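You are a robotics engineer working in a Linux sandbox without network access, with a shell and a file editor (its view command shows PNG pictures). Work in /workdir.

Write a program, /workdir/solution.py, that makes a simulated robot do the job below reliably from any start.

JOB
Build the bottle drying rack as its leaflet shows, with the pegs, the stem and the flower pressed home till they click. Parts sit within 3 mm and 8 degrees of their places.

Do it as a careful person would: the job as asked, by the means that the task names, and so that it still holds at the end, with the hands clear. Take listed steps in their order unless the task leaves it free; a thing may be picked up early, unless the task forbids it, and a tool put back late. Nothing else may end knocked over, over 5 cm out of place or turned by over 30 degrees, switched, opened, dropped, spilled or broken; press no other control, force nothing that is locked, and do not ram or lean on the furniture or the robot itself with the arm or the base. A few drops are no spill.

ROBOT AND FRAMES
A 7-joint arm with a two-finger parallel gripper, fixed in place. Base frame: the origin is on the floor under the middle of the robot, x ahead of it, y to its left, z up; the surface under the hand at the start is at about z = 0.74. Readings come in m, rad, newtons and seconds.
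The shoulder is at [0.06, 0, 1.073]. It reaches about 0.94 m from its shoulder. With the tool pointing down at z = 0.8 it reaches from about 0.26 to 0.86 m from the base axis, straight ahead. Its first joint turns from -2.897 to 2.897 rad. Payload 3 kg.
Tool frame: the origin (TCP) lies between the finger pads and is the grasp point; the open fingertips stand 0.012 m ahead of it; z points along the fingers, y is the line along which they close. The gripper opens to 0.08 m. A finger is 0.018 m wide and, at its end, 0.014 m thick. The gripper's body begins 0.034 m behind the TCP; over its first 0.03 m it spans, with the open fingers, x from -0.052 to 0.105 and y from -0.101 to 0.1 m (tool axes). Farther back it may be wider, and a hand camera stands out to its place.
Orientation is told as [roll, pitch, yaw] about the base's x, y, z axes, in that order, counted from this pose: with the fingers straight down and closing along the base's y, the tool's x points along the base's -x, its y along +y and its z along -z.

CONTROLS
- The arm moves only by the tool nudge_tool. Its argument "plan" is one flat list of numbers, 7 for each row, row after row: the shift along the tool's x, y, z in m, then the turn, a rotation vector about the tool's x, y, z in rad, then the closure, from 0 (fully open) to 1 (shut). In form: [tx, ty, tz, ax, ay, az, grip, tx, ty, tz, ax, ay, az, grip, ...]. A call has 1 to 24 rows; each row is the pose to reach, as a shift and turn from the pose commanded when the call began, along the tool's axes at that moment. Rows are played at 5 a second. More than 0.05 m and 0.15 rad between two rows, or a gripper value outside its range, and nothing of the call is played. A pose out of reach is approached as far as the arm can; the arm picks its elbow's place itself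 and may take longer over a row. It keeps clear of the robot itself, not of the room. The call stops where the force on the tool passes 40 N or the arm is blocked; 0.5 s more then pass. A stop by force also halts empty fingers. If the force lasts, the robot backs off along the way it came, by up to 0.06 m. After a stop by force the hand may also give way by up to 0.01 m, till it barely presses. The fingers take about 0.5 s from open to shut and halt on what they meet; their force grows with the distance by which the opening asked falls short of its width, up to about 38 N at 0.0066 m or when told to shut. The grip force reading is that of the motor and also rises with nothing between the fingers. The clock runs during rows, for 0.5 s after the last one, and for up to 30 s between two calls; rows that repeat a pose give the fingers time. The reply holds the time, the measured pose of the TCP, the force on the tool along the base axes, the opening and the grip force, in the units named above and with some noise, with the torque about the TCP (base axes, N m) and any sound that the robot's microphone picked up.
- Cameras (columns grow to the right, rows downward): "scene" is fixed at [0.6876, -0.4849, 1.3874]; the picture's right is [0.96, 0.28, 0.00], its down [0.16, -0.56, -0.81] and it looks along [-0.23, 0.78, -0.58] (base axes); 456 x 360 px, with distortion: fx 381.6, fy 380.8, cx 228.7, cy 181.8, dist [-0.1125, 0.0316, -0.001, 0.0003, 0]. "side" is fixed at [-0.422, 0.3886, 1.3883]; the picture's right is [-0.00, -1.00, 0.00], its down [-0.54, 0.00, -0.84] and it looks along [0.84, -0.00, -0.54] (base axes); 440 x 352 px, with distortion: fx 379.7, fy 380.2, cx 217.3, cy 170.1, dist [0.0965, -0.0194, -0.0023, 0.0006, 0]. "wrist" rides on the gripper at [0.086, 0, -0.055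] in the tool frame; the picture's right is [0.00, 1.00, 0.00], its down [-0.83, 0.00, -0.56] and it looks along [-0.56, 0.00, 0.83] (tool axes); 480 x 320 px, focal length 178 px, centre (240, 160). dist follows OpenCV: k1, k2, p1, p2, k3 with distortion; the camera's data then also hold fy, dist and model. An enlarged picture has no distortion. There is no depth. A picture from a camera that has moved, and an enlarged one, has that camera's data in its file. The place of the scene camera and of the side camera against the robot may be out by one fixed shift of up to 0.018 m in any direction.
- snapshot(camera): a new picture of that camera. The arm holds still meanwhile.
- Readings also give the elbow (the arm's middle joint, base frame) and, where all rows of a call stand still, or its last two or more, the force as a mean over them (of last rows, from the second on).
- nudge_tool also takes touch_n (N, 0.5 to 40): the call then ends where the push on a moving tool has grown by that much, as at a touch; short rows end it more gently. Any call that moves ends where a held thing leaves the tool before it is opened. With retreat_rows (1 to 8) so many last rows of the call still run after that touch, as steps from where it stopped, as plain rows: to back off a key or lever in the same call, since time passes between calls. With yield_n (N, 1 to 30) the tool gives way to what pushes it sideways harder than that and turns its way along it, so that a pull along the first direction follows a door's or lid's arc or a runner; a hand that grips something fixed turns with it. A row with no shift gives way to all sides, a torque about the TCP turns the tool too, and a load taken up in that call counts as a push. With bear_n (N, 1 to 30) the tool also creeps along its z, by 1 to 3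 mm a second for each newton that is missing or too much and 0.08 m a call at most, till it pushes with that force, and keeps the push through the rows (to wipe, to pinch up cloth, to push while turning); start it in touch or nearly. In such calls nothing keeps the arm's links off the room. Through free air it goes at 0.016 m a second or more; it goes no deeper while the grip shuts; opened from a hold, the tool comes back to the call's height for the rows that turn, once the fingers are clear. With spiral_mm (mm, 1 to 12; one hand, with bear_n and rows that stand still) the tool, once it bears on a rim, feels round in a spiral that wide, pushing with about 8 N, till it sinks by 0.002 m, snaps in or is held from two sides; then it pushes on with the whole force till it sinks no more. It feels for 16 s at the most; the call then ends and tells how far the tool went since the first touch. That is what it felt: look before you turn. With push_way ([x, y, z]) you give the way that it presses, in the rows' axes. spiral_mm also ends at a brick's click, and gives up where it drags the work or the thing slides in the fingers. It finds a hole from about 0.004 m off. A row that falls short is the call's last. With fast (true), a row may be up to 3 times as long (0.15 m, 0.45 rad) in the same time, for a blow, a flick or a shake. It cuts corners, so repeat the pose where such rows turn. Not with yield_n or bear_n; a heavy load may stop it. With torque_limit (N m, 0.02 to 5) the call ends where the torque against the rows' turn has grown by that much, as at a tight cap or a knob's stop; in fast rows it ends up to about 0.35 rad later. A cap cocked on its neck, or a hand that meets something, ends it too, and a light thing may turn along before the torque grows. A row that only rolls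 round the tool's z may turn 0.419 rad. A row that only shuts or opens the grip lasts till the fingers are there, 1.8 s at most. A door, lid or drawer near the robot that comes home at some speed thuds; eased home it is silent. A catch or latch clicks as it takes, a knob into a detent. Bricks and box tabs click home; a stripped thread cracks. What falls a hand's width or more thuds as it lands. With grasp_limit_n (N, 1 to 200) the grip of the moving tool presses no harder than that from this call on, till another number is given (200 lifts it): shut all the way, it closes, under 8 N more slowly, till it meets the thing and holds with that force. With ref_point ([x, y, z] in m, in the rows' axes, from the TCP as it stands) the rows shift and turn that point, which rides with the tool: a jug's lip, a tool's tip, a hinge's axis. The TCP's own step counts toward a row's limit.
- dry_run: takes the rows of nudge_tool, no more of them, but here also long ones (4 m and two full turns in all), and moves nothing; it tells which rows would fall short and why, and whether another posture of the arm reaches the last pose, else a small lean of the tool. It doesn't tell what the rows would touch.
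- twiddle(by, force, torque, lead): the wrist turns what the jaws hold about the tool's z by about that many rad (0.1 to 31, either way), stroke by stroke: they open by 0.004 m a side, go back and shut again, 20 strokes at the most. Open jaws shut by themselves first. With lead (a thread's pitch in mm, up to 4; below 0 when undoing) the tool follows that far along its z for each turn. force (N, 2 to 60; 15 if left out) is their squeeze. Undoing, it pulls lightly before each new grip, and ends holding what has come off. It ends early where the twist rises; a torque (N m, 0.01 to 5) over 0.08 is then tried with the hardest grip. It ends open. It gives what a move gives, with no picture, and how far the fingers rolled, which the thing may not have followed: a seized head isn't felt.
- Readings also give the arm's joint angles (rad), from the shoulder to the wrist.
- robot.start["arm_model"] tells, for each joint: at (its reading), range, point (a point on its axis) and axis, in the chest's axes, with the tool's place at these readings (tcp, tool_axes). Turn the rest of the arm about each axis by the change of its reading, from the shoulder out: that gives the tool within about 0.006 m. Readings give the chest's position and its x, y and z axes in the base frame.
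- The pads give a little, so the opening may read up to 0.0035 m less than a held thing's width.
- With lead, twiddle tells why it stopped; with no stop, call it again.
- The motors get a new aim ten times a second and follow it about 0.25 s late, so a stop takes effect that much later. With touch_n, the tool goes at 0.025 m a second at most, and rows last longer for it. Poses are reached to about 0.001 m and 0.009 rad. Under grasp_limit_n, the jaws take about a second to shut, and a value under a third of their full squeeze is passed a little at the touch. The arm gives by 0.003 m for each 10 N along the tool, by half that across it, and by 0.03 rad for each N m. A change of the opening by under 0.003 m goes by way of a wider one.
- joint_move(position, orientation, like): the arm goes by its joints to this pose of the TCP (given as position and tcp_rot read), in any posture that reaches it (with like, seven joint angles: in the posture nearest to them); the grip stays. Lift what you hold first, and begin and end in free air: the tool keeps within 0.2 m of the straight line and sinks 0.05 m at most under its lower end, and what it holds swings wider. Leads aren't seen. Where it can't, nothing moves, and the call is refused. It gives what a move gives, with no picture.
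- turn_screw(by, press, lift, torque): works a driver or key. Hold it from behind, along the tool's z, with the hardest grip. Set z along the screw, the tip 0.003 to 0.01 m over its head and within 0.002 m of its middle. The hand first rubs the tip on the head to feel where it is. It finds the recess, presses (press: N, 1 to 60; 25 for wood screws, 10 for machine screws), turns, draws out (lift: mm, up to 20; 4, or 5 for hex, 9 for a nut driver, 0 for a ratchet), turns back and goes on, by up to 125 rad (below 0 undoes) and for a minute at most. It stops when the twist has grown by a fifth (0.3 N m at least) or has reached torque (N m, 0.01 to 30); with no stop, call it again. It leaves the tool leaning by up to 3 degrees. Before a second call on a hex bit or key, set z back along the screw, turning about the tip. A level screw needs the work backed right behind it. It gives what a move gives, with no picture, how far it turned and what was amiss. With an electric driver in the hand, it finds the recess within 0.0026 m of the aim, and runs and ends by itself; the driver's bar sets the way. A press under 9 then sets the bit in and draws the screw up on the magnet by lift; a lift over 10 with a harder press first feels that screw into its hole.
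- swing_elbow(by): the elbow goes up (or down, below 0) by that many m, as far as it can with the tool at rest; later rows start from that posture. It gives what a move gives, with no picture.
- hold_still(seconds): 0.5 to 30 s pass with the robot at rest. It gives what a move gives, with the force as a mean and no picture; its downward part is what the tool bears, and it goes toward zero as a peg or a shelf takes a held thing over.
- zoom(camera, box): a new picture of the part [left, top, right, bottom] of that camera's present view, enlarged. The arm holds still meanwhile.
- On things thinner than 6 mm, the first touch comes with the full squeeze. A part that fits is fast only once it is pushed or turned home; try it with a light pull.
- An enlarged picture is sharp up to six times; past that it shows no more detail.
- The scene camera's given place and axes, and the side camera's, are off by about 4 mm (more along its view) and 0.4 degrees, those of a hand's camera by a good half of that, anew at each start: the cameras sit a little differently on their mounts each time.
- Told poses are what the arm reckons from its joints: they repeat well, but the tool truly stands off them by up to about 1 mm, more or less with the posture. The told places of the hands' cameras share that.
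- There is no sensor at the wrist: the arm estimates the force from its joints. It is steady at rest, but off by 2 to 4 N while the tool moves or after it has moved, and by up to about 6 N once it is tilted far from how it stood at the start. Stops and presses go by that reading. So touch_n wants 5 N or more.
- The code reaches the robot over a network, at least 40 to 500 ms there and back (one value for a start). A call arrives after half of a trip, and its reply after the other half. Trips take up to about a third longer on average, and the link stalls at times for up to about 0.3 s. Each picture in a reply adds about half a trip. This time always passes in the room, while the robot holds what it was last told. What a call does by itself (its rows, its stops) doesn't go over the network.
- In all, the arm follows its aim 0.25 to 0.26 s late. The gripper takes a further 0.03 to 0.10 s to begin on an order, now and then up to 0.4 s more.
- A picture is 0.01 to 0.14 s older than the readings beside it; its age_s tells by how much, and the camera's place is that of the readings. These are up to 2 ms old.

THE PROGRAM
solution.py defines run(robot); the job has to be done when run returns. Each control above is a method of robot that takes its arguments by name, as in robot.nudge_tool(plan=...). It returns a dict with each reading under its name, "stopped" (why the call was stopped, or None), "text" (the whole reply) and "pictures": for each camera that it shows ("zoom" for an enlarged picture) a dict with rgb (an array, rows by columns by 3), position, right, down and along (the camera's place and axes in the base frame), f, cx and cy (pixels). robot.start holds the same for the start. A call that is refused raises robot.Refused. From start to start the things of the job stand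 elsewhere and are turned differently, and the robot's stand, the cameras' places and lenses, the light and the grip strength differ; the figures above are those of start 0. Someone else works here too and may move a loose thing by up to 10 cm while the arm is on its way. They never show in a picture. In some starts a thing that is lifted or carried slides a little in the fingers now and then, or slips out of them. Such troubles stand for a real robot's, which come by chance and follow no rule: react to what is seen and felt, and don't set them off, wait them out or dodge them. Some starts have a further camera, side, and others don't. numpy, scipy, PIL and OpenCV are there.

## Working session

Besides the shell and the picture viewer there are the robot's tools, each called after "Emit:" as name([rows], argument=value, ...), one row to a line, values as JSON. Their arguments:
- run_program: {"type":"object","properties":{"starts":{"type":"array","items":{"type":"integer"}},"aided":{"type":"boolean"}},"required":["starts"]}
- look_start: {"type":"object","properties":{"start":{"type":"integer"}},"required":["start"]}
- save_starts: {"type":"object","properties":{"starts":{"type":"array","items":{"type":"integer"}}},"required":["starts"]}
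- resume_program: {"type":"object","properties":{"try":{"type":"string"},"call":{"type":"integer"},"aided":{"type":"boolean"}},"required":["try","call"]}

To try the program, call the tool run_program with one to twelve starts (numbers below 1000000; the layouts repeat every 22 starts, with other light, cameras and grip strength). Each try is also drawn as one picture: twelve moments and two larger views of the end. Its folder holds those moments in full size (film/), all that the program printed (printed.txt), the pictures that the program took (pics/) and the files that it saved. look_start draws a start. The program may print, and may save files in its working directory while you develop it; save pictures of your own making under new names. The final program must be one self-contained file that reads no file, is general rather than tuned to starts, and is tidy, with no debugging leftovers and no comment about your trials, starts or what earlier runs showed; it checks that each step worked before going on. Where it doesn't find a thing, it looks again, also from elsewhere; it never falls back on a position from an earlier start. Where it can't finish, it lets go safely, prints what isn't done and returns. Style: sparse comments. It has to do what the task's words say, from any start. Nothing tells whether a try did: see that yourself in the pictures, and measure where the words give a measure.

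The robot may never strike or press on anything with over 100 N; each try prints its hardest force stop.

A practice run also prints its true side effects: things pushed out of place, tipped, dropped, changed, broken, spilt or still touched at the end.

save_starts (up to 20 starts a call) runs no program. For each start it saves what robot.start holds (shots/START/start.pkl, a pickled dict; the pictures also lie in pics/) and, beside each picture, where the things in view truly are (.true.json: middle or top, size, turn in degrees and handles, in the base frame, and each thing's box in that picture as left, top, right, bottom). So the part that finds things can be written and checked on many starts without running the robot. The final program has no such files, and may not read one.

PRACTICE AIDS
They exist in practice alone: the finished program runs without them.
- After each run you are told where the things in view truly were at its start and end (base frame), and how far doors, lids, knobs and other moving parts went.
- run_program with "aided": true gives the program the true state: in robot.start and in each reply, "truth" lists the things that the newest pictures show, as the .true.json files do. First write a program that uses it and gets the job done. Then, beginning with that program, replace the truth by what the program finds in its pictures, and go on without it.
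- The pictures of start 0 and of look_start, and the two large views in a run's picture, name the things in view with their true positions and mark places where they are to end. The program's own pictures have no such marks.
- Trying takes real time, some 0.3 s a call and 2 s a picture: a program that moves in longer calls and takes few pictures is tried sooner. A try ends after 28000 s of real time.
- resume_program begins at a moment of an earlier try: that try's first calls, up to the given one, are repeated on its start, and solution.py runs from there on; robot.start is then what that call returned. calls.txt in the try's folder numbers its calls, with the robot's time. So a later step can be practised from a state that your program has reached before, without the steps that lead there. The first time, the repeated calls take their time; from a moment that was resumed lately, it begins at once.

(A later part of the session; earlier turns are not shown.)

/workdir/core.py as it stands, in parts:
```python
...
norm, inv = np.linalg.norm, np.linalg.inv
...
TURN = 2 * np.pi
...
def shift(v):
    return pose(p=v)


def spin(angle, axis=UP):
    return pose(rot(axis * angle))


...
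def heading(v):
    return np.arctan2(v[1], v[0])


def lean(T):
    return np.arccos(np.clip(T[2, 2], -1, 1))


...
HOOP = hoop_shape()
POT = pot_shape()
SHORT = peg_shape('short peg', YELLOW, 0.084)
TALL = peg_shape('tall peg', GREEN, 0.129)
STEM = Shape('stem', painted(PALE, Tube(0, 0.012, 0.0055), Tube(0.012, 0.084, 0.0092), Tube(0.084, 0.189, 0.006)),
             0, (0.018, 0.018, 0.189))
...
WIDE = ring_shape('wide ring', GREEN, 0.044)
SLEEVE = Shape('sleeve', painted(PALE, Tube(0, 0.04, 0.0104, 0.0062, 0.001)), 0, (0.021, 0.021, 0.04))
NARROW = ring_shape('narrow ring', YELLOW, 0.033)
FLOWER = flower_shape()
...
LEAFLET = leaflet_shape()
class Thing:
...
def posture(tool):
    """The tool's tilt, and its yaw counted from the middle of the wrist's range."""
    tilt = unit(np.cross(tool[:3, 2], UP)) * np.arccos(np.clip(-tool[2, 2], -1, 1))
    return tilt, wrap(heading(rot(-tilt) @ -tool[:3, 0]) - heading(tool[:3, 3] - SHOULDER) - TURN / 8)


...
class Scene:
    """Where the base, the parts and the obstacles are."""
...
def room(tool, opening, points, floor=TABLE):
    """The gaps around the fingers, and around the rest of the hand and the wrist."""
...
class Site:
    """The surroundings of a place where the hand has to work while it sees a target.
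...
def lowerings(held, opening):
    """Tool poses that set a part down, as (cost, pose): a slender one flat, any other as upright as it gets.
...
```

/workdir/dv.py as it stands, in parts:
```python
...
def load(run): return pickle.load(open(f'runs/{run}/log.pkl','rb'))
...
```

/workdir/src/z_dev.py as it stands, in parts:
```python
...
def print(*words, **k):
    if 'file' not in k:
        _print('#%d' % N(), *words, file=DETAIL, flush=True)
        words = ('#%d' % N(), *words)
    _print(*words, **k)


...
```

Emit:
run_program(starts=[302,304,306,308,309,312], aided=true)

```text
start 302: the program crashed; ended at 231 s after 120 calls; force stops 0; side effects: none; picture: runs/040_start302/film.png
truly, at the start (base frame, m): drying rack base middle [0.432, 0.411, 0.756], turned -48.0 degrees; plate hoop middle [0.053, 0.631, 0.782], turned -46.0 degrees; plate hoop middle [0.084, 0.599, 0.782], turned -46.0 degrees; plate hoop middle [0.115, 0.566, 0.782], turned -46.0 degrees; plate hoop middle [0.146, 0.533, 0.782], turned -46.0 degrees; plate hoop middle [0.177, 0.501, 0.782], turned -46.0 degrees; wide branch ring middle [0.091, 0.798, 0.757], turned -157.0 degrees; narrow branch ring middle [0.016, 0.714, 0.757], turned -166.0 degrees; spacer sleeve middle [0.194, 0.681, 0.764], turned 23.0 degrees; spoon pot middle [0.722, 0.222, 0.784], turned -148.0 degrees; short bottle peg middle [0.524, 0.163, 0.788], turned -45.0 degrees; short bottle peg middle [0.636, 0.049, 0.788], turned -45.0 degrees; short bottle peg middle [0.651, 0.177, 0.788], turned -45.0 degrees; tall bottle peg middle [0.58, 0.106, 0.811], turned -45.0 degrees; tall bottle peg middle [0.594, 0.233, 0.811], turned -45.0 degrees; tall bottle peg middle [0.707, 0.12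, 0.811], turned -45.0 degrees
truly, at the end (base frame, m): drying rack base middle [0.432, 0.411, 0.756], turned -48.0 degrees; plate hoop middle [0.053, 0.631, 0.782], turned -46.0 degrees; plate hoop middle [0.084, 0.599, 0.782], turned -46.0 degrees; plate hoop middle [0.115, 0.566, 0.782], turned -46.0 degrees; plate hoop middle [0.146, 0.533, 0.782], turned -46.0 degrees; plate hoop middle [0.177, 0.501, 0.782], turned -46.0 degrees; wide branch ring middle [0.091, 0.798, 0.757], turned -157.0 degrees; narrow branch ring middle [0.016, 0.714, 0.757], turned -166.0 degrees; spacer sleeve middle [0.194, 0.681, 0.764], turned 23.0 degrees; spoon pot middle [0.722, 0.222, 0.784], turned -148.0 degrees; short bottle peg middle [0.524, 0.163, 0.788], turned -45.0 degrees; short bottle peg middle [0.636, 0.049, 0.788], turned -45.0 degrees; short bottle peg middle [0.651, 0.177, 0.788], turned -45.0 degrees; tall bottle peg middle [0.58, 0.106, 0.811], turned -45.0 degrees; tall bottle peg middle [0.594, 0.233, 0.811], turned -45.0 degrees; tall bottle peg middle [0.707, 0.12, 0.811], turned -45.0 degrees
#70 DROPPED flower [0.3096 0.5929 1.0052] width 0.0
#70 flower: test drop
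#120 built
#120 calls 121 real 340 s sim 231.3 {'nudge_tool': 169, 'snapshot': 22, 'zoom': 12, 'joint_move': 2}
Traceback (most recent call last):
  File "solution.py", line 2237, in run
    raise RuntimeError('practice build')
RuntimeError: practice build

start 304: the program crashed; ended at 405 s after 163 calls; force stops 0; side effects: none; picture: runs/040_start304/film.png
truly, at the start (base frame, m): drying rack base middle [0.58, -0.149, 0.756], turned -88.0 degrees; plate hoop middle [0.478, 0.253, 0.782], turned -90.0 degrees; plate hoop middle [0.478, 0.208, 0.782], turned -90.0 degrees; plate hoop middle [0.478, 0.163, 0.782], turned -90.0 degrees; plate hoop middle [0.478, 0.118, 0.782], turned -90.0 degrees; plate hoop middle [0.478, 0.073, 0.782], turned -90.0 degrees; wide branch ring middle [0.803, 0.222, 0.757], turned -153.0 degrees; narrow branch ring middle [0.802, 0.103, 0.757], turned 117.0 degrees; spacer sleeve middle [0.554, 0.086, 0.764], turned -133.0 degrees; spoon pot middle [0.768, -0.5, 0.78], turned -103.0 degrees; short bottle peg middle [0.465, -0.419, 0.788], turned -89.0 degrees; short bottle peg middle [0.467, -0.579, 0.788], turned -89.0 degrees; short bottle peg middle [0.566, -0.498, 0.788], turned -89.0 degrees; tall bottle peg middle [0.466, -0.499, 0.811], turned -89.0 degrees; tall bottle peg middle [0.565, -0.418, 0.811], turned -89.0 degrees; tall bottle peg middle [0.567, -0.578, 0.811], turned -89.0 degrees
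truly, at the end (base frame, m): drying rack base middle [0.58, -0.148, 0.756], turned -88.0 degrees; plate hoop middle [0.478, 0.253, 0.782], turned -90.0 degrees; plate hoop middle [0.478, 0.208, 0.782], turned -90.0 degrees; plate hoop middle [0.478, 0.163, 0.782], turned -90.0 degrees; plate hoop middle [0.478, 0.118, 0.782], turned -90.0 degrees; plate hoop middle [0.478, 0.073, 0.782], turned -90.0 degrees; wide branch ring middle [0.803, 0.222, 0.757], turned -153.0 degrees; narrow branch ring middle [0.802, 0.103, 0.757], turned 117.0 degrees; spacer sleeve middle [0.554, 0.086, 0.764], turned -133.0 degrees; spoon pot middle [0.768, -0.5, 0.78], turned -103.0 degrees; short bottle peg middle [0.465, -0.419, 0.788], turned -89.0 degrees; short bottle peg middle [0.467, -0.579, 0.788], turned -89.0 degrees; short bottle peg middle [0.566, -0.498, 0.788], turned -89.0 degrees; tall bottle peg middle [0.466, -0.499, 0.811], turned -89.0 degrees; tall bottle peg middle [0.565, -0.418, 0.811], turned -89.0 degrees; tall bottle peg middle [0.567, -0.578, 0.811], turned -89.0 degrees
#69 DROPPED flower [0.5613 0.1363 1.0061] width 0.0
#69 flower: test drop
#114 flower: a flower had to be laid down elsewhere
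#163 built
#163 calls 164 real 571 s sim 405.1 {'nudge_tool': 321, 'snapshot': 40, 'zoom': 18, 'joint_move': 1}
Traceback (most recent call last):
  File "solution.py", line 2237, in run
    raise RuntimeError('practice build')
RuntimeError: practice build

start 306: the program crashed; ended at 380 s after 161 calls; force stops 0; side effects: none; picture: runs/040_start306/film.png
truly, at the start (base frame, m): drying rack base middle [0.508, -0.168, 0.756], turned -91.0 degrees; plate hoop middle [0.378, 0.253, 0.782], turned -90.0 degrees; plate hoop middle [0.378, 0.208, 0.782], turned -90.0 degrees; plate hoop middle [0.378, 0.163, 0.782], turned -90.0 degrees; plate hoop middle [0.378, 0.118, 0.782], turned -90.0 degrees; plate hoop middle [0.378, 0.073, 0.782], turned -90.0 degrees; wide branch ring middle [0.486, 0.151, 0.761], turned 28.0 degrees; narrow branch ring middle [0.506, 0.363, 0.757], turned 42.0 degrees; spacer sleeve middle [0.742, 0.189, 0.76], turned -48.0 degrees; spoon pot middle [0.598, -0.518, 0.784], turned -80.0 degrees; short bottle peg middle [0.368, -0.412, 0.788], turned -90.0 degrees; short bottle peg middle [0.368, -0.572, 0.788], turned -90.0 degrees; short bottle peg middle [0.468, -0.492, 0.788], turned -90.0 degrees; tall bottle peg middle [0.368, -0.492, 0.811], turned -90.0 degrees; tall bottle peg middle [0.468, -0.412, 0.811], turned -90.0 degrees; tall bottle peg middle [0.468, -0.572, 0.811], turned -90.0 degrees
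truly, at the end (base frame, m): drying rack base middle [0.508, -0.168, 0.756], turned -91.0 degrees; plate hoop middle [0.378, 0.253, 0.782], turned -90.0 degrees; plate hoop middle [0.378, 0.208, 0.782], turned -90.0 degrees; plate hoop middle [0.378, 0.163, 0.782], turned -90.0 degrees; plate hoop middle [0.378, 0.118, 0.782], turned -90.0 degrees; plate hoop middle [0.378, 0.073, 0.782], turned -90.0 degrees; wide branch ring middle [0.486, 0.151, 0.761], turned 28.0 degrees; narrow branch ring middle [0.506, 0.363, 0.757], turned 42.0 degrees; spacer sleeve middle [0.742, 0.189, 0.76], turned -48.0 degrees; spoon pot middle [0.598, -0.518, 0.784], turned -80.0 degrees; short bottle peg middle [0.368, -0.412, 0.788], turned -90.0 degrees; short bottle peg middle [0.368, -0.572, 0.788], turned -90.0 degrees; short bottle peg middle [0.468, -0.492, 0.788], turned -90.0 degrees; tall bottle peg middle [0.368, -0.492, 0.811], turned -90.0 degrees; tall bottle peg middle [0.468, -0.412, 0.811], turned -90.0 degrees; tall bottle peg middle [0.468, -0.572, 0.811], turned -90.0 degrees
#68 DROPPED flower [ 0.4065 -0.1467  1.0062] width 0.0
#68 flower: test drop
#114 flower: a flower had to be laid down elsewhere
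#161 built
#161 calls 162 real 546 s sim 379.4 {'nudge_tool': 291, 'snapshot': 39, 'zoom': 18, 'joint_move': 1}
Traceback (most recent call last):
  File "solution.py", line 2237, in run
    raise RuntimeError('practice build')
RuntimeError: practice build

start 308: the program crashed; ended at 325 s after 146 calls; force stops 0; side effects: none; picture: runs/040_start308/film.png
truly, at the start (base frame, m): drying rack base middle [0.496, 0.293, 0.756], turned 32.0 degrees; plate hoop middle [0.124, 0.552, 0.782], turned -45.0 degrees; plate hoop middle [0.155, 0.52, 0.782], turned -45.0 degrees; plate hoop middle [0.187, 0.489, 0.782], turned -45.0 degrees; plate hoop middle [0.219, 0.457, 0.782], turned -45.0 degrees; plate hoop middle [0.251, 0.425, 0.782], turned -45.0 degrees; wide branch ring middle [0.418, 0.692, 0.757], turned 147.0 degrees; narrow branch ring middle [0.311, 0.809, 0.757], turned -140.0 degrees; spacer sleeve middle [0.408, 0.454, 0.76], turned 73.0 degrees; spoon pot middle [0.795, 0.102, 0.784], turned -21.0 degrees; short bottle peg middle [0.582, 0.08, 0.788], turned -45.0 degrees; short bottle peg middle [0.695, -0.033, 0.788], turned -45.0 degrees; short bottle peg middle [0.709, 0.094, 0.788], turned -45.0 degrees; tall bottle peg middle [0.639, 0.023, 0.811], turned -45.0 degrees; tall bottle peg middle [0.653, 0.151, 0.811], turned -45.0 degrees; tall bottle peg middle [0.766, 0.037, 0.811], turned -45.0 degrees
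truly, at the end (base frame, m): drying rack base middle [0.495, 0.294, 0.756], turned 32.0 degrees; plate hoop middle [0.124, 0.552, 0.782], turned -45.0 degrees; plate hoop middle [0.155, 0.52, 0.782], turned -45.0 degrees; plate hoop middle [0.187, 0.489, 0.782], turned -45.0 degrees; plate hoop middle [0.219, 0.457, 0.782], turned -45.0 degrees; plate hoop middle [0.251, 0.425, 0.782], turned -45.0 degrees; wide branch ring middle [0.418, 0.692, 0.757], turned 147.0 degrees; narrow branch ring middle [0.311, 0.809, 0.757], turned -140.0 degrees; spacer sleeve middle [0.408, 0.454, 0.76], turned 73.0 degrees; spoon pot middle [0.795, 0.102, 0.784], turned -21.0 degrees; short bottle peg middle [0.582, 0.08, 0.788], turned -45.0 degrees; short bottle peg middle [0.695, -0.033, 0.788], turned -45.0 degrees; short bottle peg middle [0.709, 0.094, 0.788], turned -45.0 degrees; tall bottle peg middle [0.639, 0.023, 0.811], turned -45.0 degrees; tall bottle peg middle [0.653, 0.151, 0.811], turned -45.0 degrees; tall bottle peg middle [0.766, 0.037, 0.811], turned -45.0 degrees
#59 flower: the sleeve has been moved
#95 DROPPED flower [0.2823 0.5015 1.0048] width 0.0
#95 flower: test drop
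#146 built
#146 calls 147 real 458 s sim 324.7 {'nudge_tool': 258, 'snapshot': 35, 'zoom': 13}
Traceback (most recent call last):
  File "solution.py", line 2237, in run
    raise RuntimeError('practice build')
RuntimeError: practice build

start 309: the program crashed; ended at 812 s after 268 calls; force stops 0; side effects: dr flower is still touched; picture: runs/040_start309/film.png
truly, at the start (base frame, m): drying rack base middle [0.547, -0.004, 0.756], turned -94.0 degrees; plate hoop middle [0.422, 0.431, 0.782], turned -92.0 degrees; plate hoop middle [0.42, 0.387, 0.782], turned -92.0 degrees; plate hoop middle [0.418, 0.342, 0.782], turned -92.0 degrees; plate hoop middle [0.416, 0.297, 0.782], turned -92.0 degrees; plate hoop middle [0.414, 0.252, 0.782], turned -92.0 degrees; wide branch ring middle [0.561, 0.429, 0.761], turned 132.0 degrees; narrow branch ring middle [0.591, 0.234, 0.761], turned -90.0 degrees; spacer sleeve middle [0.738, 0.349, 0.76], turned 16.0 degrees; spoon pot middle [0.598, -0.438, 0.784], turned -104.0 degrees; short bottle peg middle [0.418, -0.255, 0.788], turned -90.0 degrees; short bottle peg middle [0.418, -0.415, 0.788], turned -90.0 degrees; short bottle peg middle [0.518, -0.335, 0.788], turned -90.0 degrees; tall bottle peg middle [0.418, -0.335, 0.811], turned -90.0 degrees; tall bottle peg middle [0.518, -0.255, 0.811], turned -90.0 degrees; tall bottle peg middle [0.518, -0.415, 0.811], turned -90.0 degrees
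truly, at the end (base frame, m): drying rack base middle [0.547, -0.004, 0.756], turned -94.0 degrees; plate hoop middle [0.44, 0.443, 0.782], turned -97.0 degrees; plate hoop middle [0.377, 0.451, 0.755], turned -179.0 degrees; plate hoop middle [0.41, 0.349, 0.782], turned -97.0 degrees; plate hoop middle [0.417, 0.31, 0.782], turned -97.0 degrees; plate hoop middle [0.413, 0.278, 0.782], turned -74.0 degrees; wide branch ring middle [0.558, 0.44, 0.761], turned 129.0 degrees; narrow branch ring middle [0.598, 0.218, 0.763], turned -70.0 degrees; spacer sleeve middle [0.738, 0.349, 0.76], turned 16.0 degrees; spoon pot middle [0.598, -0.438, 0.784], turned -104.0 degrees; short bottle peg middle [0.418, -0.255, 0.788], turned -90.0 degrees; short bottle peg middle [0.418, -0.415, 0.788], turned -90.0 degrees; short bottle peg middle [0.518, -0.335, 0.788], turned -90.0 degrees; tall bottle peg middle [0.418, -0.335, 0.811], turned -90.0 degrees; tall bottle peg middle [0.518, -0.255, 0.811], turned -90.0 degrees; tall bottle peg middle [0.518, -0.415, 0.811], turned -90.0 degrees
#69 DROPPED flower [0.6409 0.3442 1.0062] width 0.0
#69 flower: test drop
#221 flower: a flower had to be laid down elsewhere
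#268 flower: there is no room to lay the flower down
#268 flower: there is no room to lay the flower down
#268 flower: there is no room to lay the flower down
#268 flower: there is no room to lay the flower down
#268 flower: there is no room to lay the flower down
#268 flower: there is no room to lay the flower down
#268 flower: there is no room to lay the flower down
#268 GIVEN UP the flower could not be fitted
#268 ENOUGH there is no room to lay the flower down
#268 calls 269 real 1075 s sim 812.1 {'nudge_tool': 584, 'snapshot': 43, 'zoom': 45}
Traceback (most recent call last):
  File "solution.py", line 2237, in run
    raise RuntimeError('practice build')
RuntimeError: practice build

start 312: the program crashed; ended at 380 s after 167 calls; force stops 0; side effects: none; picture: runs/040_start312/film.png
truly, at the start (base frame, m): drying rack base middle [0.508, -0.161, 0.756], turned -86.0 degrees; plate hoop middle [0.371, 0.285, 0.782], turned -90.0 degrees; plate hoop middle [0.371, 0.24, 0.782], turned -90.0 degrees; plate hoop middle [0.371, 0.195, 0.782], turned -90.0 degrees; plate hoop middle [0.371, 0.15, 0.782], turned -90.0 degrees; plate hoop middle [0.37, 0.105, 0.782], turned -90.0 degrees; wide branch ring middle [0.697, 0.184, 0.757], turned 0.0 degrees; narrow branch ring middle [0.333, -0.168, 0.757], turned -3.0 degrees; spacer sleeve middle [0.513, 0.259, 0.764], turned -134.0 degrees; spoon pot middle [0.704, -0.487, 0.78], turned -110.0 degrees; short bottle peg middle [0.368, -0.405, 0.788], turned -90.0 degrees; short bottle peg middle [0.368, -0.565, 0.788], turned -90.0 degrees; short bottle peg middle [0.468, -0.485, 0.788], turned -90.0 degrees; tall bottle peg middle [0.368, -0.485, 0.811], turned -90.0 degrees; tall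 bottle peg middle [0.468, -0.405, 0.811], turned -90.0 degrees; tall bottle peg middle [0.468, -0.565, 0.811], turned -90.0 degrees
truly, at the end (base frame, m): drying rack base middle [0.508, -0.161, 0.756], turned -86.0 degrees; plate hoop middle [0.371, 0.285, 0.782], turned -90.0 degrees; plate hoop middle [0.371, 0.24, 0.782], turned -90.0 degrees; plate hoop middle [0.371, 0.195, 0.782], turned -90.0 degrees; plate hoop middle [0.371, 0.15, 0.782], turned -90.0 degrees; plate hoop middle [0.37, 0.105, 0.782], turned -90.0 degrees; wide branch ring middle [0.697, 0.184, 0.757], turned 0.0 degrees; narrow branch ring middle [0.333, -0.168, 0.757], turned -3.0 degrees; spacer sleeve middle [0.513, 0.259, 0.764], turned -134.0 degrees; spoon pot middle [0.704, -0.487, 0.78], turned -110.0 degrees; short bottle peg middle [0.368, -0.405, 0.788], turned -90.0 degrees; short bottle peg middle [0.368, -0.565, 0.788], turned -90.0 degrees; short bottle peg middle [0.468, -0.485, 0.788], turned -90.0 degrees; tall bottle peg middle [0.368, -0.485, 0.811], turned -90.0 degrees; tall bottle peg middle [0.468, -0.405, 0.811], turned -90.0 degrees; tall bottle peg middle [0.468, -0.565, 0.811], turned -90.0 degrees
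#72 DROPPED flower [ 0.4478 -0.0536  1.0052] width 0.0
#72 flower: test drop
#119 flower: a flower had to be laid down elsewhere
#167 built
#167 calls 168 real 539 s sim 380.0 {'nudge_tool': 295, 'snapshot': 34, 'zoom': 16, 'joint_move': 1}
Traceback (most recent call last):
  File "solution.py", line 2237, in run
    raise RuntimeError('practice build')
RuntimeError: practice build
```

```bash
cd /workdir && grep -v 'fit[0-9]' runs/040_start309/detail.txt | cut -c1-230 | tail -70; ls runs/040_start309 runs/040_start309/film
```

```text
#-1 PLAN [12, 16] {16: 0.27182582659298926}
#39 STATE pick stem
#39 stem at [ 0.6285 -0.2772  0.7453] lean 0 wrist -0.87 tilt 0.00 stretch 0.546 room [0.0978 0.0903] grasp [0.    0.    0.174] 0.00 later 0.00 0.2s
#47 STATE install stem
#49    PADS stem 0.71 [ 0.0256 -0.9022  0.5334] [ 0.  -0.9  0.5 -0.2  0.   0. ]
#51    PADS stem 0.73 [-0.5232 -1.2984  0.3942] [-0.5 -1.3  0.4 -0.2  0.6  0.1]
#52    miss [ 0.1 -0.5 -0.5 -0.2  0.1  0.2] [ 0.1 -0.5 -0.5 -0.2  0.1  0.2]
#53      t=113.4 nudge_tool stopped in row 12: touch; the commanded pose now lies on the row's line, as far along as t | heard snap [0.6057, 0.0977, 0.9356] [0.0, -0.3, 0.6] 0.0113
#53    entered 0.0003 of 0.012 True [0.0, -0.3, 0.6]
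#54      t=115.4 nudge_tool stopped in row 5: touch; the commanded pose now lies on the row's line, as far along as th | heard None [0.6056, 0.0976, 0.9355] [0.4, -0.3, 1.7] 0.0113
#54    after 0.0002 [0.4, -0.3, 1.7]
#56 STATE pick flower
#56 flower at [0.6562 0.4494 0.7434] lean 1 wrist -1.90 tilt 0.14 stretch 0.683 room [0.0243 0.0258] grasp [0.0015 0.     0.016 ] 0.03 later 0.00 0.2s
#65 STATE install flower
#68      t=140.5 nudge_tool  | heard thud [0.6324, 0.2821, 1.0064] [0.5, -0.3, 0.6] 0.0476
#69 DROPPED flower [0.6409 0.3442 1.0062] width 0.0
#69 flower: test drop
#69 STATE regroup flower
#91    kept? hoop 0.29 [ 0.9 -0.4 -0.3  0.4  3.  -0.9]
#91    kept? hoop 0.23 [ 0.3 -0.  -0.2  0.3  0.6 -0. ]
#91    kept? hoop 0.08 [ 0.2  0.2  0.1 -0.1  0.5 -0.2]
#91    kept? hoop 0.09 [ 0.1  0.4  0.1 -0.3  0.3 -0.1]
#91    kept? hoop 0.06 [ 0.3 -0.   0.   0.   0.7 -0.1]
#91    kept? wide ring 0.23 [ 1.2  2.3  0.4 -1.5  0.8  0.4]
#91    kept? narrow ring 0.12 [ 1.  -0.2 -0.1 -0.   0.7  0.4]
#99    examined hoop [0.441  0.4423 0.7811] 0.78 (array([0.4402, 0.4375, 0.7441]), 7)
#107    examined hoop [0.4138 0.2766 0.7816] 0.77 (array([0.415 , 0.2719, 0.7442]), 7)
#115    examined hoop [0.4111 0.348  0.7811] 0.79 (array([0.4168, 0.3038, 0.7441]), 7)
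#123    examined hoop [0.6463 0.4332 0.744 ] 0.24 (array([0.6591, 0.4375, 0.8057]), 170)
#131    examined hoop [0.361 0.417 0.752] 0.87 (array([0.4147, 0.457 , 0.7542]), 90)
#139    examined wide ring [0.5581 0.4389 0.7602] 0.84 (array([0.5579, 0.4385, 0.7436]), 0)
#146    examined narrow ring [0.5946 0.2121 0.76  ] 0.31 (array([0.5858, 0.2133, 0.7512]), 53)
#154    examined narrow ring [0.3346 0.6335 0.752 ] 0.09 (array([0.3323, 0.6746, 0.7799]), 160)
#162    examined narrow ring [0.5512 0.1288 0.856 ] 0.11 (array([0.5749, 0.1673, 0.8427]), 12)
#170    examined narrow ring [0.7488 0.1076 0.7819] 0.11 (array([0.7635, 0.0988, 0.792 ]), 173)
#178    examined flower [0.6507 0.4347 0.7507] 0.73 (array([0.6509, 0.4353, 0.7653]), 168)
#198    kept? narrow ring 0.13 [-0.5 -0.8 -0.2  0.4  0.3  0.1]
#206    examined narrow ring [0.5961 0.2141 0.7666] 0.76 (array([0.5855, 0.2121, 0.7536]), 58)
#206 STATE pick flower
#206 flower at [0.6509 0.4353 0.7653] lean 168 wrist -2.48 tilt 0.41 stretch 0.648 room [0.008  0.0143] grasp [0.    0.    0.003] 0.25 later 5.26 7.4s
#221 flower: a flower had to be laid down elsewhere
#221 STATE regroup flower
#243    kept? hoop 0.83 [-0.2 -0.1  0.2  0.3  0.   0.1]
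#243    kept? narrow ring 0.43 [ 0.   0.4 -0.2 -0.2 -0.1 -0. ]
#251    examined narrow ring [0.5946 0.2121 0.76  ] 0.75 (array([0.5854, 0.212 , 0.7535]), 58)
#259    examined flower [0.5391 0.3    0.764 ] 0.71 (array([0.5428, 0.3008, 0.7535]), 61)
#259 STATE pick flower
#259 flower at [0.5428 0.3008 0.7535] lean 61 wrist 1.61 tilt 0.40 stretch 0.439 room [0.0441 0.0069] grasp [0.0005 0.0014 0.017 ] 0.20 later 0.74 4.5s
#268 flower: there is no room to lay the flower down
#268 STATE regroup flower
#268 flower: there is no room to lay the flower down
#268 STATE regroup flower
#268 flower: there is no room to lay the flower down
#268 STATE regroup flower
#268 flower: there is no room to lay the flower down
#268 STATE regroup flower
#268 flower: there is no room to lay the flower down
#268 STATE regroup flower
#268 flower: there is no room to lay the flower down
#268 STATE regroup flower
#268 flower: there is no room to lay the flower down
#268 GIVEN UP the flower could not be fitted
#268 ENOUGH there is no room to lay the flower down
#268 calls 269 real 1075 s sim 812.1 {'nudge_tool': 584, 'snapshot': 43, 'zoom': 45}
runs/040_start309:
calls.txt
detail.txt
film
film.png
fits
log.pkl
pics
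printed.txt
solution.py
states.pkl

runs/040_start309/film:
00_0s.png
01_25s.png
02_52s.png
03_100s.png
04_133s.png
05_170s.png
06_238s.png
07_303s.png
08_407s.png
09_541s.png
10_646s.png
11_812s.png
```

View /workdir/runs/040_start309/film.png

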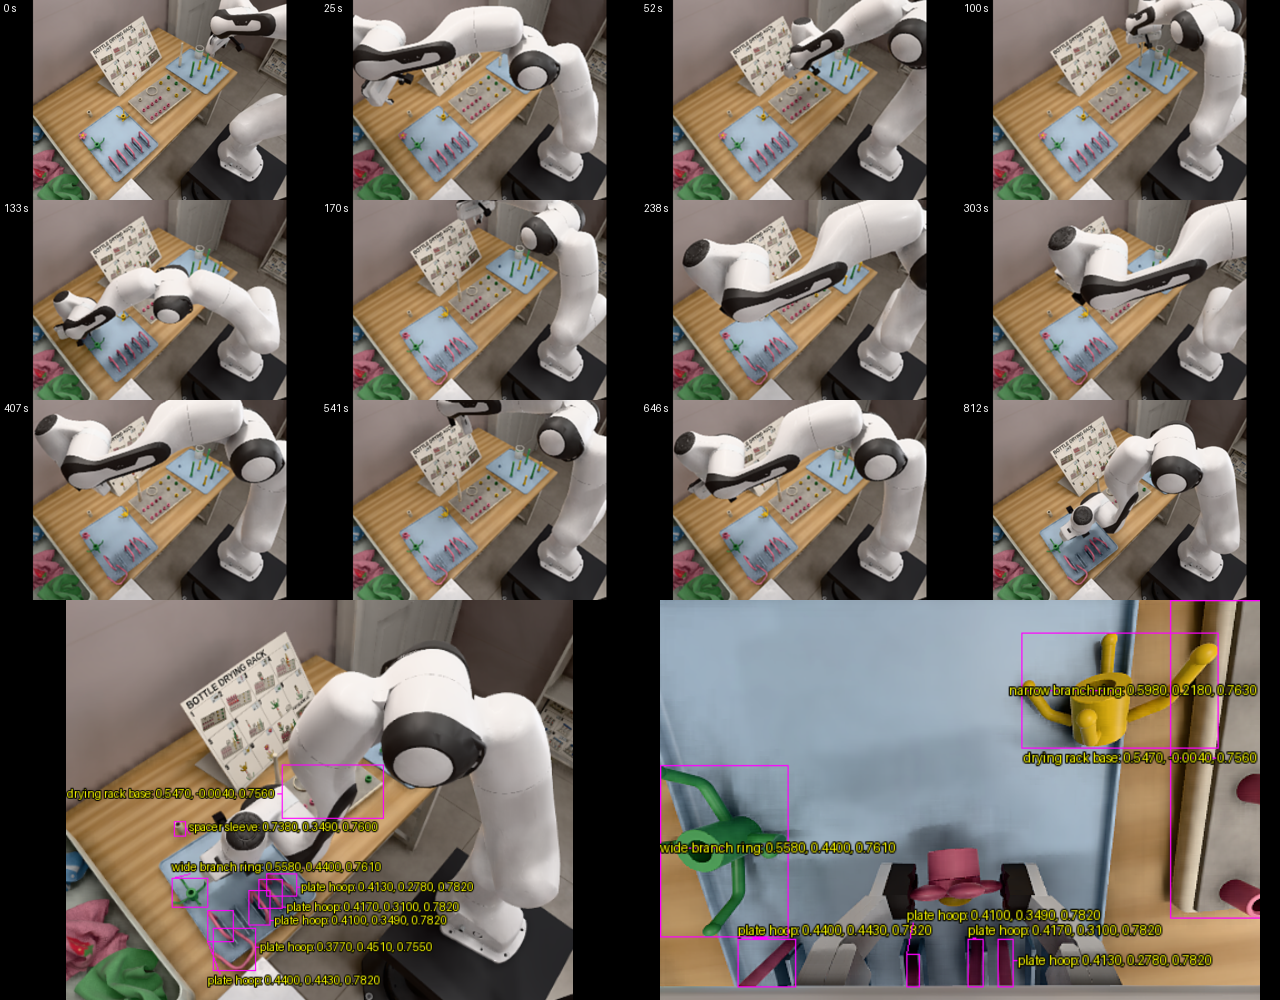

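```bash
cd /workdir && cat > t_r309.py <<'E'
import pickle, numpy as np
from core import *
import core
np.set_printoptions(precision=4, suppress=True, linewidth=200)
SH={s.name:s for s in (HOOP,POT,SHORT,TALL,STEM,WIDE,SLEEVE,NARROW,FLOWER)}
name,S=pickle.load(open('runs/040_start309/states.pkl','rb'))[268]
s=Scene(None)
s.base,s.doubt,s.ridges,s.azimuth,s.free=S['base'],S['doubt'],S['ridges'],S['azimuth'],S['free']
s.leaflet=Thing(LEAFLET,S['leaflet']); s.loose=[Thing(SH[n],T) for n,T in S['loose']]
for x,f in zip(s.seats,S['filled']): x.filled=f
n,T,local,origin=S['held']
held=Thing(SH[n],T)
print('free',s.free, 'held', T, np.round(inv(local),3), sep='\n')
for t in s.loose: print(t.shape.name, t.middle, norm((t.middle-s.free)[:2]))
site=Site(s,s.free[None])
for cost,tool in lowerings(held,0.05):
    row=[]
    for yaw in np.arange(6)*TURN/6:
        t=shift(s.free*[1,1,0])@spin(yaw+heading(s.free))@tool
        row.append((round(site.cost(t,0.05,0),2), np.round(room(t,0.05,site.points),3).tolist(), round(posture(t)[1],1)))
    print(round(cost,2), round(np.degrees(lean(tool@T))), tool[2,3].round(4), row)
L=pickle.load(open('runs/040_start309/log.pkl','rb'))
for i in range(55,76):
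    n,k,r=L[i]
    print(i,n,r.get('t'),r.get('position'),r.get('elbow'),[(t['name'][:6],np.round(t['centre'],3).tolist()) for t in r.get('truth',[]) if 'hoop' in t['name'] or 'narrow' in t['name']][:6])
E
python3 t_r309.py | cut -c1-330
```

```text
free
[ 0.4746 -0.3107  0.7399]
held
[[-0.7513  0.2434 -0.6134  0.0048]
 [ 0.309   0.9511 -0.0011 -0.0015]
 [ 0.5831 -0.1903 -0.7898  0.0216]
 [ 0.      0.      0.      1.    ]]
[[-0.752  0.244 -0.612  0.004]
 [ 0.309  0.951 -0.    -0.002]
 [ 0.582 -0.189 -0.791  0.022]
 [ 0.     0.     0.     1.   ]]
hoop [0.4407 0.4421 0.7812] 0.7535133156388218
hoop [0.4135 0.2766 0.7815] 0.5904975230112453
hoop [0.4172 0.3085 0.7814] 0.6218680270111717
hoop [0.4109 0.3476 0.7814] 0.6613628080652302
pot [ 0.5984 -0.4395  0.7851] 0.17869545333495088
short peg [ 0.4181 -0.2568  0.7866] 0.07802644935989252
short peg [ 0.5182 -0.337   0.7866] 0.05096442084719973
short peg [ 0.4182 -0.4167  0.7878] 0.12010885725458455
tall peg [ 0.5182 -0.4166  0.8101] 0.11450701739301733
tall peg [ 0.5182 -0.2568  0.8091] 0.06938124179710012
tall peg [ 0.4183 -0.3367  0.8087] 0.06197480825587264
wide ring [0.5579 0.4387 0.7604] 0.7540475904507645
sleeve [0.7374 0.3478 0.7611] 0.7089869847846156
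hoop [0.3772 0.4504 0.7543] 0.767290044259294
narrow ring [0.5994 0.217  0.7627] 0.5422767397925965
0.74 9 0.7704 [(inf, [0.002, -0.026], np.float64(-0.7)), (inf, [0.006, -0.036], np.float64(0.3)), (inf, [-0.004, -0.026], np.float64(1.4)), (inf, [0.009, -0.018], np.float64(2.4)), (inf, [-0.003, -0.024], np.float64(-2.8)), (inf, [0.006, -0.022], np.float64(-1.8))]
0.8 3 0.7823 [(inf, [0.002, -0.025], np.float64(-0.7)), (inf, [0.006, -0.026], np.float64(0.3)), (inf, [-0.005, -0.022], np.float64(1.4)), (inf, [0.009, -0.013], np.float64(2.4)), (inf, [-0.005, -0.023], np.float64(-2.8)), (inf, [0.005, -0.026], np.float64(-1.8))]
0.83 15 0.7644 [(inf, [0.005, -0.027], np.float64(-0.7)), (inf, [0.004, -0.037], np.float64(0.3)), (inf, [-0.003, -0.027], np.float64(1.4)), (inf, [0.009, -0.015], np.float64(2.4)), (inf, [-0.0, -0.024], np.float64(-2.8)), (inf, [0.003, -0.016], np.float64(-1.8))]
1.1 2 0.7939 [(inf, [-0.001, -0.019], np.float64(-0.7)), (inf, [0.006, -0.026], np.float64(0.3)), (inf, [-0.006, -0.017], np.float64(1.4)), (inf, [0.009, -0.008], np.float64(2.4)), (inf, [-0.007, -0.026], np.float64(-2.8)), (inf, [0.005, -0.027], np.float64(-1.8))]
1.11 21 0.7656 [(inf, [0.008, -0.027], np.float64(-0.7)), (inf, [0.005, -0.037], np.float64(0.3)), (inf, [-0.0, -0.026], np.float64(1.4)), (inf, [0.009, -0.021], np.float64(2.4)), (inf, [0.002, -0.024], np.float64(-2.8)), (inf, [0.003, -0.011], np.float64(-1.8))]
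1.39 26 0.7665 [(inf, [0.009, -0.021], np.float64(-0.7)), (inf, [0.006, -0.032], np.float64(0.3)), (inf, [0.002, -0.025], np.float64(1.4)), (inf, [0.009, -0.027], np.float64(2.4)), (inf, [0.004, -0.024], np.float64(-2.8)), (inf, [0.004, -0.011], np.float64(-1.8))]
1.68 32 0.7672 [(inf, [0.009, -0.023], np.float64(-0.7)), (inf, [0.007, -0.026], np.float64(0.3)), (inf, [0.006, -0.018], np.float64(1.4)), (inf, [0.009, -0.027], np.float64(2.4)), (inf, [0.007, -0.022], np.float64(-2.8)), (inf, [0.005, -0.011], np.float64(-1.8))]
1.98 38 0.7679 [(inf, [0.009, -0.027], np.float64(-0.7)), (inf, [0.008, -0.02], np.float64(0.3)), (inf, [0.006, -0.01], np.float64(1.4)), (inf, [0.009, -0.027], np.float64(2.4)), (inf, [0.008, -0.019], np.float64(-2.8)), (inf, [0.006, -0.011], np.float64(-1.8))]
2.28 44 0.7685 [(inf, [0.009, -0.027], np.float64(-0.7)), (inf, [0.008, -0.013], np.float64(0.3)), (inf, [0.005, -0.008], np.float64(1.4)), (inf, [0.009, -0.023], np.float64(2.4)), (inf, [0.007, -0.013], np.float64(-2.8)), (inf, [0.006, -0.018], np.float64(-1.8))]
2.59 49 0.7687 [(inf, [0.009, -0.026], np.float64(-0.7)), (inf, [0.004, -0.017], np.float64(0.3)), (inf, [0.004, -0.011], np.float64(1.4)), (inf, [0.009, -0.021], np.float64(2.4)), (inf, [0.006, -0.014], np.float64(-2.8)), (inf, [0.002, -0.024], np.float64(-1.8))]
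2.91 55 0.7687 [(inf, [0.009, -0.02], np.float64(-0.7)), (inf, [0.001, -0.022], np.float64(0.3)), (inf, [0.003, -0.011], np.float64(1.4)), (inf, [0.008, -0.025], np.float64(2.4)), (inf, [0.005, -0.025], np.float64(-2.8)), (inf, [-0.001, -0.027], np.float64(-1.8))]
3.23 61 0.769 [(inf, [0.009, -0.014], np.float64(-0.7)), (inf, [-0.001, -0.024], np.float64(0.3)), (inf, [0.003, -0.016], np.float64(1.4)), (inf, [0.004, -0.026], np.float64(2.4)), (inf, [0.006, -0.034], np.float64(-2.8)), (inf, [-0.003, -0.027], np.float64(-1.8))]
3.56 66 0.7701 [(inf, [0.009, -0.018], np.float64(-0.7)), (inf, [-0.003, -0.024], np.float64(0.3)), (inf, [0.005, -0.022], np.float64(1.4)), (inf, [0.002, -0.026], np.float64(2.4)), (inf, [0.006, -0.036], np.float64(-2.8)), (inf, [-0.004, -0.026], np.float64(-1.8))]
3.89 72 0.7709 [(inf, [0.009, -0.02], np.float64(-0.7)), (inf, [-0.005, -0.024], np.float64(0.3)), (inf, [0.006, -0.026], np.float64(1.4)), (inf, [0.002, -0.024], np.float64(2.4)), (inf, [0.006, -0.036], np.float64(-2.8)), (inf, [-0.007, -0.022], np.float64(-1.8))]
4.23 78 0.7713 [(inf, [0.009, -0.024], np.float64(-0.7)), (inf, [-0.006, -0.027], np.float64(0.3)), (inf, [0.005, -0.027], np.float64(1.4)), (inf, [-0.002, -0.02], np.float64(2.4)), (inf, [0.006, -0.035], np.float64(-2.8)), (inf, [-0.008, -0.016], np.float64(-1.8))]
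4.57 84 0.7714 [(inf, [0.01, -0.024], np.float64(-0.7)), (inf, [-0.007, -0.027], np.float64(0.3)), (inf, [0.005, -0.026], np.float64(1.4)), (inf, [-0.002, -0.02], np.float64(2.4)), (inf, [0.006, -0.033], np.float64(-2.8)), (inf, [-0.007, -0.013], np.float64(-1.8))]
5.89 89 0.7713 [(inf, [0.01, -0.022], np.float64(-0.7)), (inf, [-0.008, -0.027], np.float64(0.3)), (inf, [0.005, -0.026], np.float64(1.4)), (inf, [-0.003, -0.024], np.float64(2.4)), (inf, [0.006, -0.03], np.float64(-2.8)), (inf, [-0.007, -0.013], np.float64(-1.8))]
7.91 95 0.7734 [(inf, [0.01, -0.02], np.float64(-0.7)), (inf, [-0.007, -0.026], np.float64(0.3)), (inf, [0.005, -0.023], np.float64(1.4)), (inf, [-0.003, -0.027], np.float64(2.4)), (inf, [0.006, -0.027], np.float64(-2.8)), (inf, [-0.007, -0.013], np.float64(-1.8))]
9.89 101 0.7799 [(inf, [0.011, -0.018], np.float64(-0.7)), (inf, [-0.007, -0.025], np.float64(0.3)), (inf, [0.005, -0.026], np.float64(1.4)), (inf, [-0.003, -0.027], np.float64(2.4)), (inf, [0.007, -0.024], np.float64(-2.8)), (inf, [-0.007, -0.012], np.float64(-1.8))]
10.45 107 0.7862 [(inf, [0.011, -0.019], np.float64(-0.7)), (inf, [-0.005, -0.022], np.float64(0.3)), (inf, [0.005, -0.041], np.float64(1.4)), (inf, [-0.003, -0.027], np.float64(2.4)), (inf, [0.006, -0.026], np.float64(-2.8)), (inf, [-0.006, -0.012], np.float64(-1.8))]
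55 nudge_tool 116.5 [0.6056, 0.0976, 0.9355] [0.2012, 0.023, 1.3671] [('plate ', [0.422, 0.431, 0.782]), ('plate ', [0.42, 0.387, 0.782]), ('plate ', [0.418, 0.342, 0.782]), ('plate ', [0.416, 0.297, 0.782]), ('plate ', [0.414, 0.252, 0.782]), ('narrow', [0.591, 0.234, 0.761])]
56 nudge_tool 118.3 [0.6048, 0.0974, 0.9859] [0.1758, 0.019, 1.3779] [('plate ', [0.422, 0.431, 0.782]), ('plate ', [0.42, 0.387, 0.782]), ('plate ', [0.418, 0.342, 0.782]), ('plate ', [0.416, 0.297, 0.782]), ('plate ', [0.414, 0.252, 0.782]), ('narrow', [0.591, 0.234, 0.761])]
57 nudge_tool 124.2 [0.6602, 0.4471, 0.9195] [0.307, 0.16, 1.215] [('plate ', [0.422, 0.431, 0.782]), ('plate ', [0.42, 0.387, 0.782]), ('plate ', [0.418, 0.342, 0.782]), ('plate ', [0.416, 0.297, 0.782]), ('plate ', [0.414, 0.252, 0.782]), ('narrow', [0.591, 0.234, 0.761])]
58 nudge_tool 125.3 [0.6604, 0.4473, 0.8535] [0.3159, 0.1659, 1.1888] [('plate ', [0.422, 0.431, 0.782]), ('plate ', [0.42, 0.387, 0.782]), ('plate ', [0.418, 0.342, 0.782]), ('plate ', [0.416, 0.297, 0.782]), ('plate ', [0.414, 0.252, 0.782]), ('narrow', [0.591, 0.234, 0.761])]
59 snapshot None None None [('plate ', [0.422, 0.431, 0.782]), ('plate ', [0.42, 0.387, 0.782]), ('plate ', [0.418, 0.342, 0.782]), ('plate ', [0.416, 0.297, 0.782]), ('plate ', [0.414, 0.252, 0.782]), ('narrow', [0.591, 0.234, 0.761])]
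60 nudge_tool 128.8 [0.6614, 0.4458, 0.7935] [0.3261, 0.17, 1.1568] [('plate ', [0.422, 0.431, 0.782]), ('plate ', [0.42, 0.387, 0.782]), ('plate ', [0.418, 0.342, 0.782]), ('plate ', [0.416, 0.297, 0.782]), ('plate ', [0.414, 0.252, 0.782]), ('narrow', [0.591, 0.234, 0.761])]
61 zoom None None None [('plate ', [0.422, 0.431, 0.782]), ('plate ', [0.42, 0.387, 0.782]), ('plate ', [0.418, 0.342, 0.782]), ('plate ', [0.416, 0.297, 0.782]), ('plate ', [0.414, 0.252, 0.782]), ('narrow', [0.591, 0.234, 0.761])]
62 nudge_tool 130.2 [0.66, 0.4457, 0.7926] [0.325, 0.1682, 1.1629] [('plate ', [0.422, 0.431, 0.782]), ('plate ', [0.42, 0.387, 0.782]), ('plate ', [0.418, 0.342, 0.782]), ('plate ', [0.416, 0.297, 0.782]), ('plate ', [0.414, 0.252, 0.782]), ('narrow', [0.591, 0.234, 0.761])]
63 nudge_tool 132.7 [0.656, 0.4482, 0.7583] [0.328, 0.1731, 1.1431] [('plate ', [0.422, 0.431, 0.782]), ('plate ', [0.42, 0.387, 0.782]), ('plate ', [0.418, 0.342, 0.782]), ('plate ', [0.416, 0.297, 0.782]), ('plate ', [0.414, 0.252, 0.782]), ('narrow', [0.591, 0.234, 0.761])]
64 nudge_tool 133.8 [0.656, 0.448, 0.7593] [0.328, 0.1731, 1.1431] [('plate ', [0.419, 0.43, 0.782]), ('plate ', [0.416, 0.385, 0.782]), ('plate ', [0.413, 0.34, 0.782]), ('plate ', [0.411, 0.295, 0.782]), ('plate ', [0.408, 0.25, 0.782]), ('narrow', [0.585, 0.231, 0.761])]
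65 nudge_tool 135.4 [0.6553, 0.4479, 0.7881] [0.3241, 0.17, 1.1631] [('plate ', [0.416, 0.432, 0.794]), ('plate ', [0.413, 0.387, 0.793]), ('plate ', [0.41, 0.343, 0.791]), ('plate ', [0.406, 0.298, 0.789]), ('plate ', [0.403, 0.253, 0.788]), ('narrow', [0.581, 0.232, 0.777])]
66 nudge_tool 137.3 [0.6551, 0.4478, 1.0058] [0.294, 0.1521, 1.243] [('plate ', [0.44, 0.443, 0.782]), ('plate ', [0.377, 0.451, 0.755]), ('plate ', [0.411, 0.349, 0.782]), ('plate ', [0.417, 0.31, 0.782]), ('plate ', [0.413, 0.278, 0.782]), ('narrow', [0.599, 0.218, 0.763])]
67 nudge_tool 138.4 [0.6523, 0.4274, 1.0057] [0.2881, 0.1403, 1.2599] [('plate ', [0.44, 0.443, 0.782]), ('plate ', [0.377, 0.451, 0.755]), ('plate ', [0.411, 0.349, 0.782]), ('plate ', [0.417, 0.31, 0.782]), ('plate ', [0.413, 0.278, 0.782]), ('narrow', [0.599, 0.218, 0.763])]
68 nudge_tool 140.5 [0.6324, 0.2821, 1.0064] [0.242, 0.073, 1.334] [('plate ', [0.44, 0.443, 0.782]), ('plate ', [0.377, 0.451, 0.755]), ('plate ', [0.411, 0.349, 0.782]), ('plate ', [0.417, 0.31, 0.782]), ('plate ', [0.413, 0.278, 0.782]), ('narrow', [0.599, 0.218, 0.763])]
69 nudge_tool 141.6 [0.6325, 0.2824, 1.0062] [0.243, 0.073, 1.334] [('plate ', [0.44, 0.443, 0.782]), ('plate ', [0.377, 0.451, 0.755]), ('plate ', [0.411, 0.349, 0.782]), ('plate ', [0.417, 0.31, 0.782]), ('plate ', [0.413, 0.278, 0.782]), ('narrow', [0.599, 0.218, 0.763])]
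70 nudge_tool 142.8 [0.6325, 0.2823, 1.0062] [0.243, 0.073, 1.334] [('plate ', [0.44, 0.443, 0.782]), ('plate ', [0.377, 0.451, 0.755]), ('plate ', [0.411, 0.349, 0.782]), ('plate ', [0.417, 0.31, 0.782]), ('plate ', [0.413, 0.278, 0.782]), ('narrow', [0.599, 0.218, 0.763])]
71 nudge_tool 143.9 [0.6349, 0.2812, 1.0258] [0.2398, 0.072, 1.3361] [('plate ', [0.44, 0.443, 0.782]), ('plate ', [0.377, 0.451, 0.755]), ('plate ', [0.411, 0.349, 0.782]), ('plate ', [0.417, 0.31, 0.782]), ('plate ', [0.413, 0.278, 0.782]), ('narrow', [0.599, 0.218, 0.763])]
72 nudge_tool 145.2 [0.6353, 0.2817, 1.1205] [0.2289, 0.0679, 1.3439] [('plate ', [0.44, 0.443, 0.782]), ('plate ', [0.377, 0.451, 0.755]), ('plate ', [0.411, 0.349, 0.782]), ('plate ', [0.417, 0.31, 0.782]), ('plate ', [0.413, 0.278, 0.782]), ('narrow', [0.599, 0.218, 0.763])]
73 nudge_tool 150.7 [0.3766, -0.306, 1.1233] [0.0369, -0.0322, 1.3971] [('plate ', [0.44, 0.443, 0.782]), ('plate ', [0.377, 0.451, 0.755]), ('plate ', [0.411, 0.349, 0.782]), ('plate ', [0.417, 0.31, 0.782]), ('plate ', [0.413, 0.278, 0.782]), ('narrow', [0.599, 0.218, 0.763])]
74 nudge_tool 151.8 [0.3551, -0.3539, 1.1234] [0.0529, -0.041, 1.397] [('plate ', [0.44, 0.443, 0.782]), ('plate ', [0.377, 0.451, 0.755]), ('plate ', [0.411, 0.349, 0.782]), ('plate ', [0.417, 0.31, 0.782]), ('plate ', [0.413, 0.278, 0.782]), ('narrow', [0.599, 0.218, 0.763])]
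75 snapshot None None None [('plate ', [0.44, 0.443, 0.782]), ('plate ', [0.377, 0.451, 0.755]), ('plate ', [0.411, 0.349, 0.782]), ('plate ', [0.417, 0.31, 0.782]), ('plate ', [0.413, 0.278, 0.782]), ('narrow', [0.599, 0.218, 0.763])]
```

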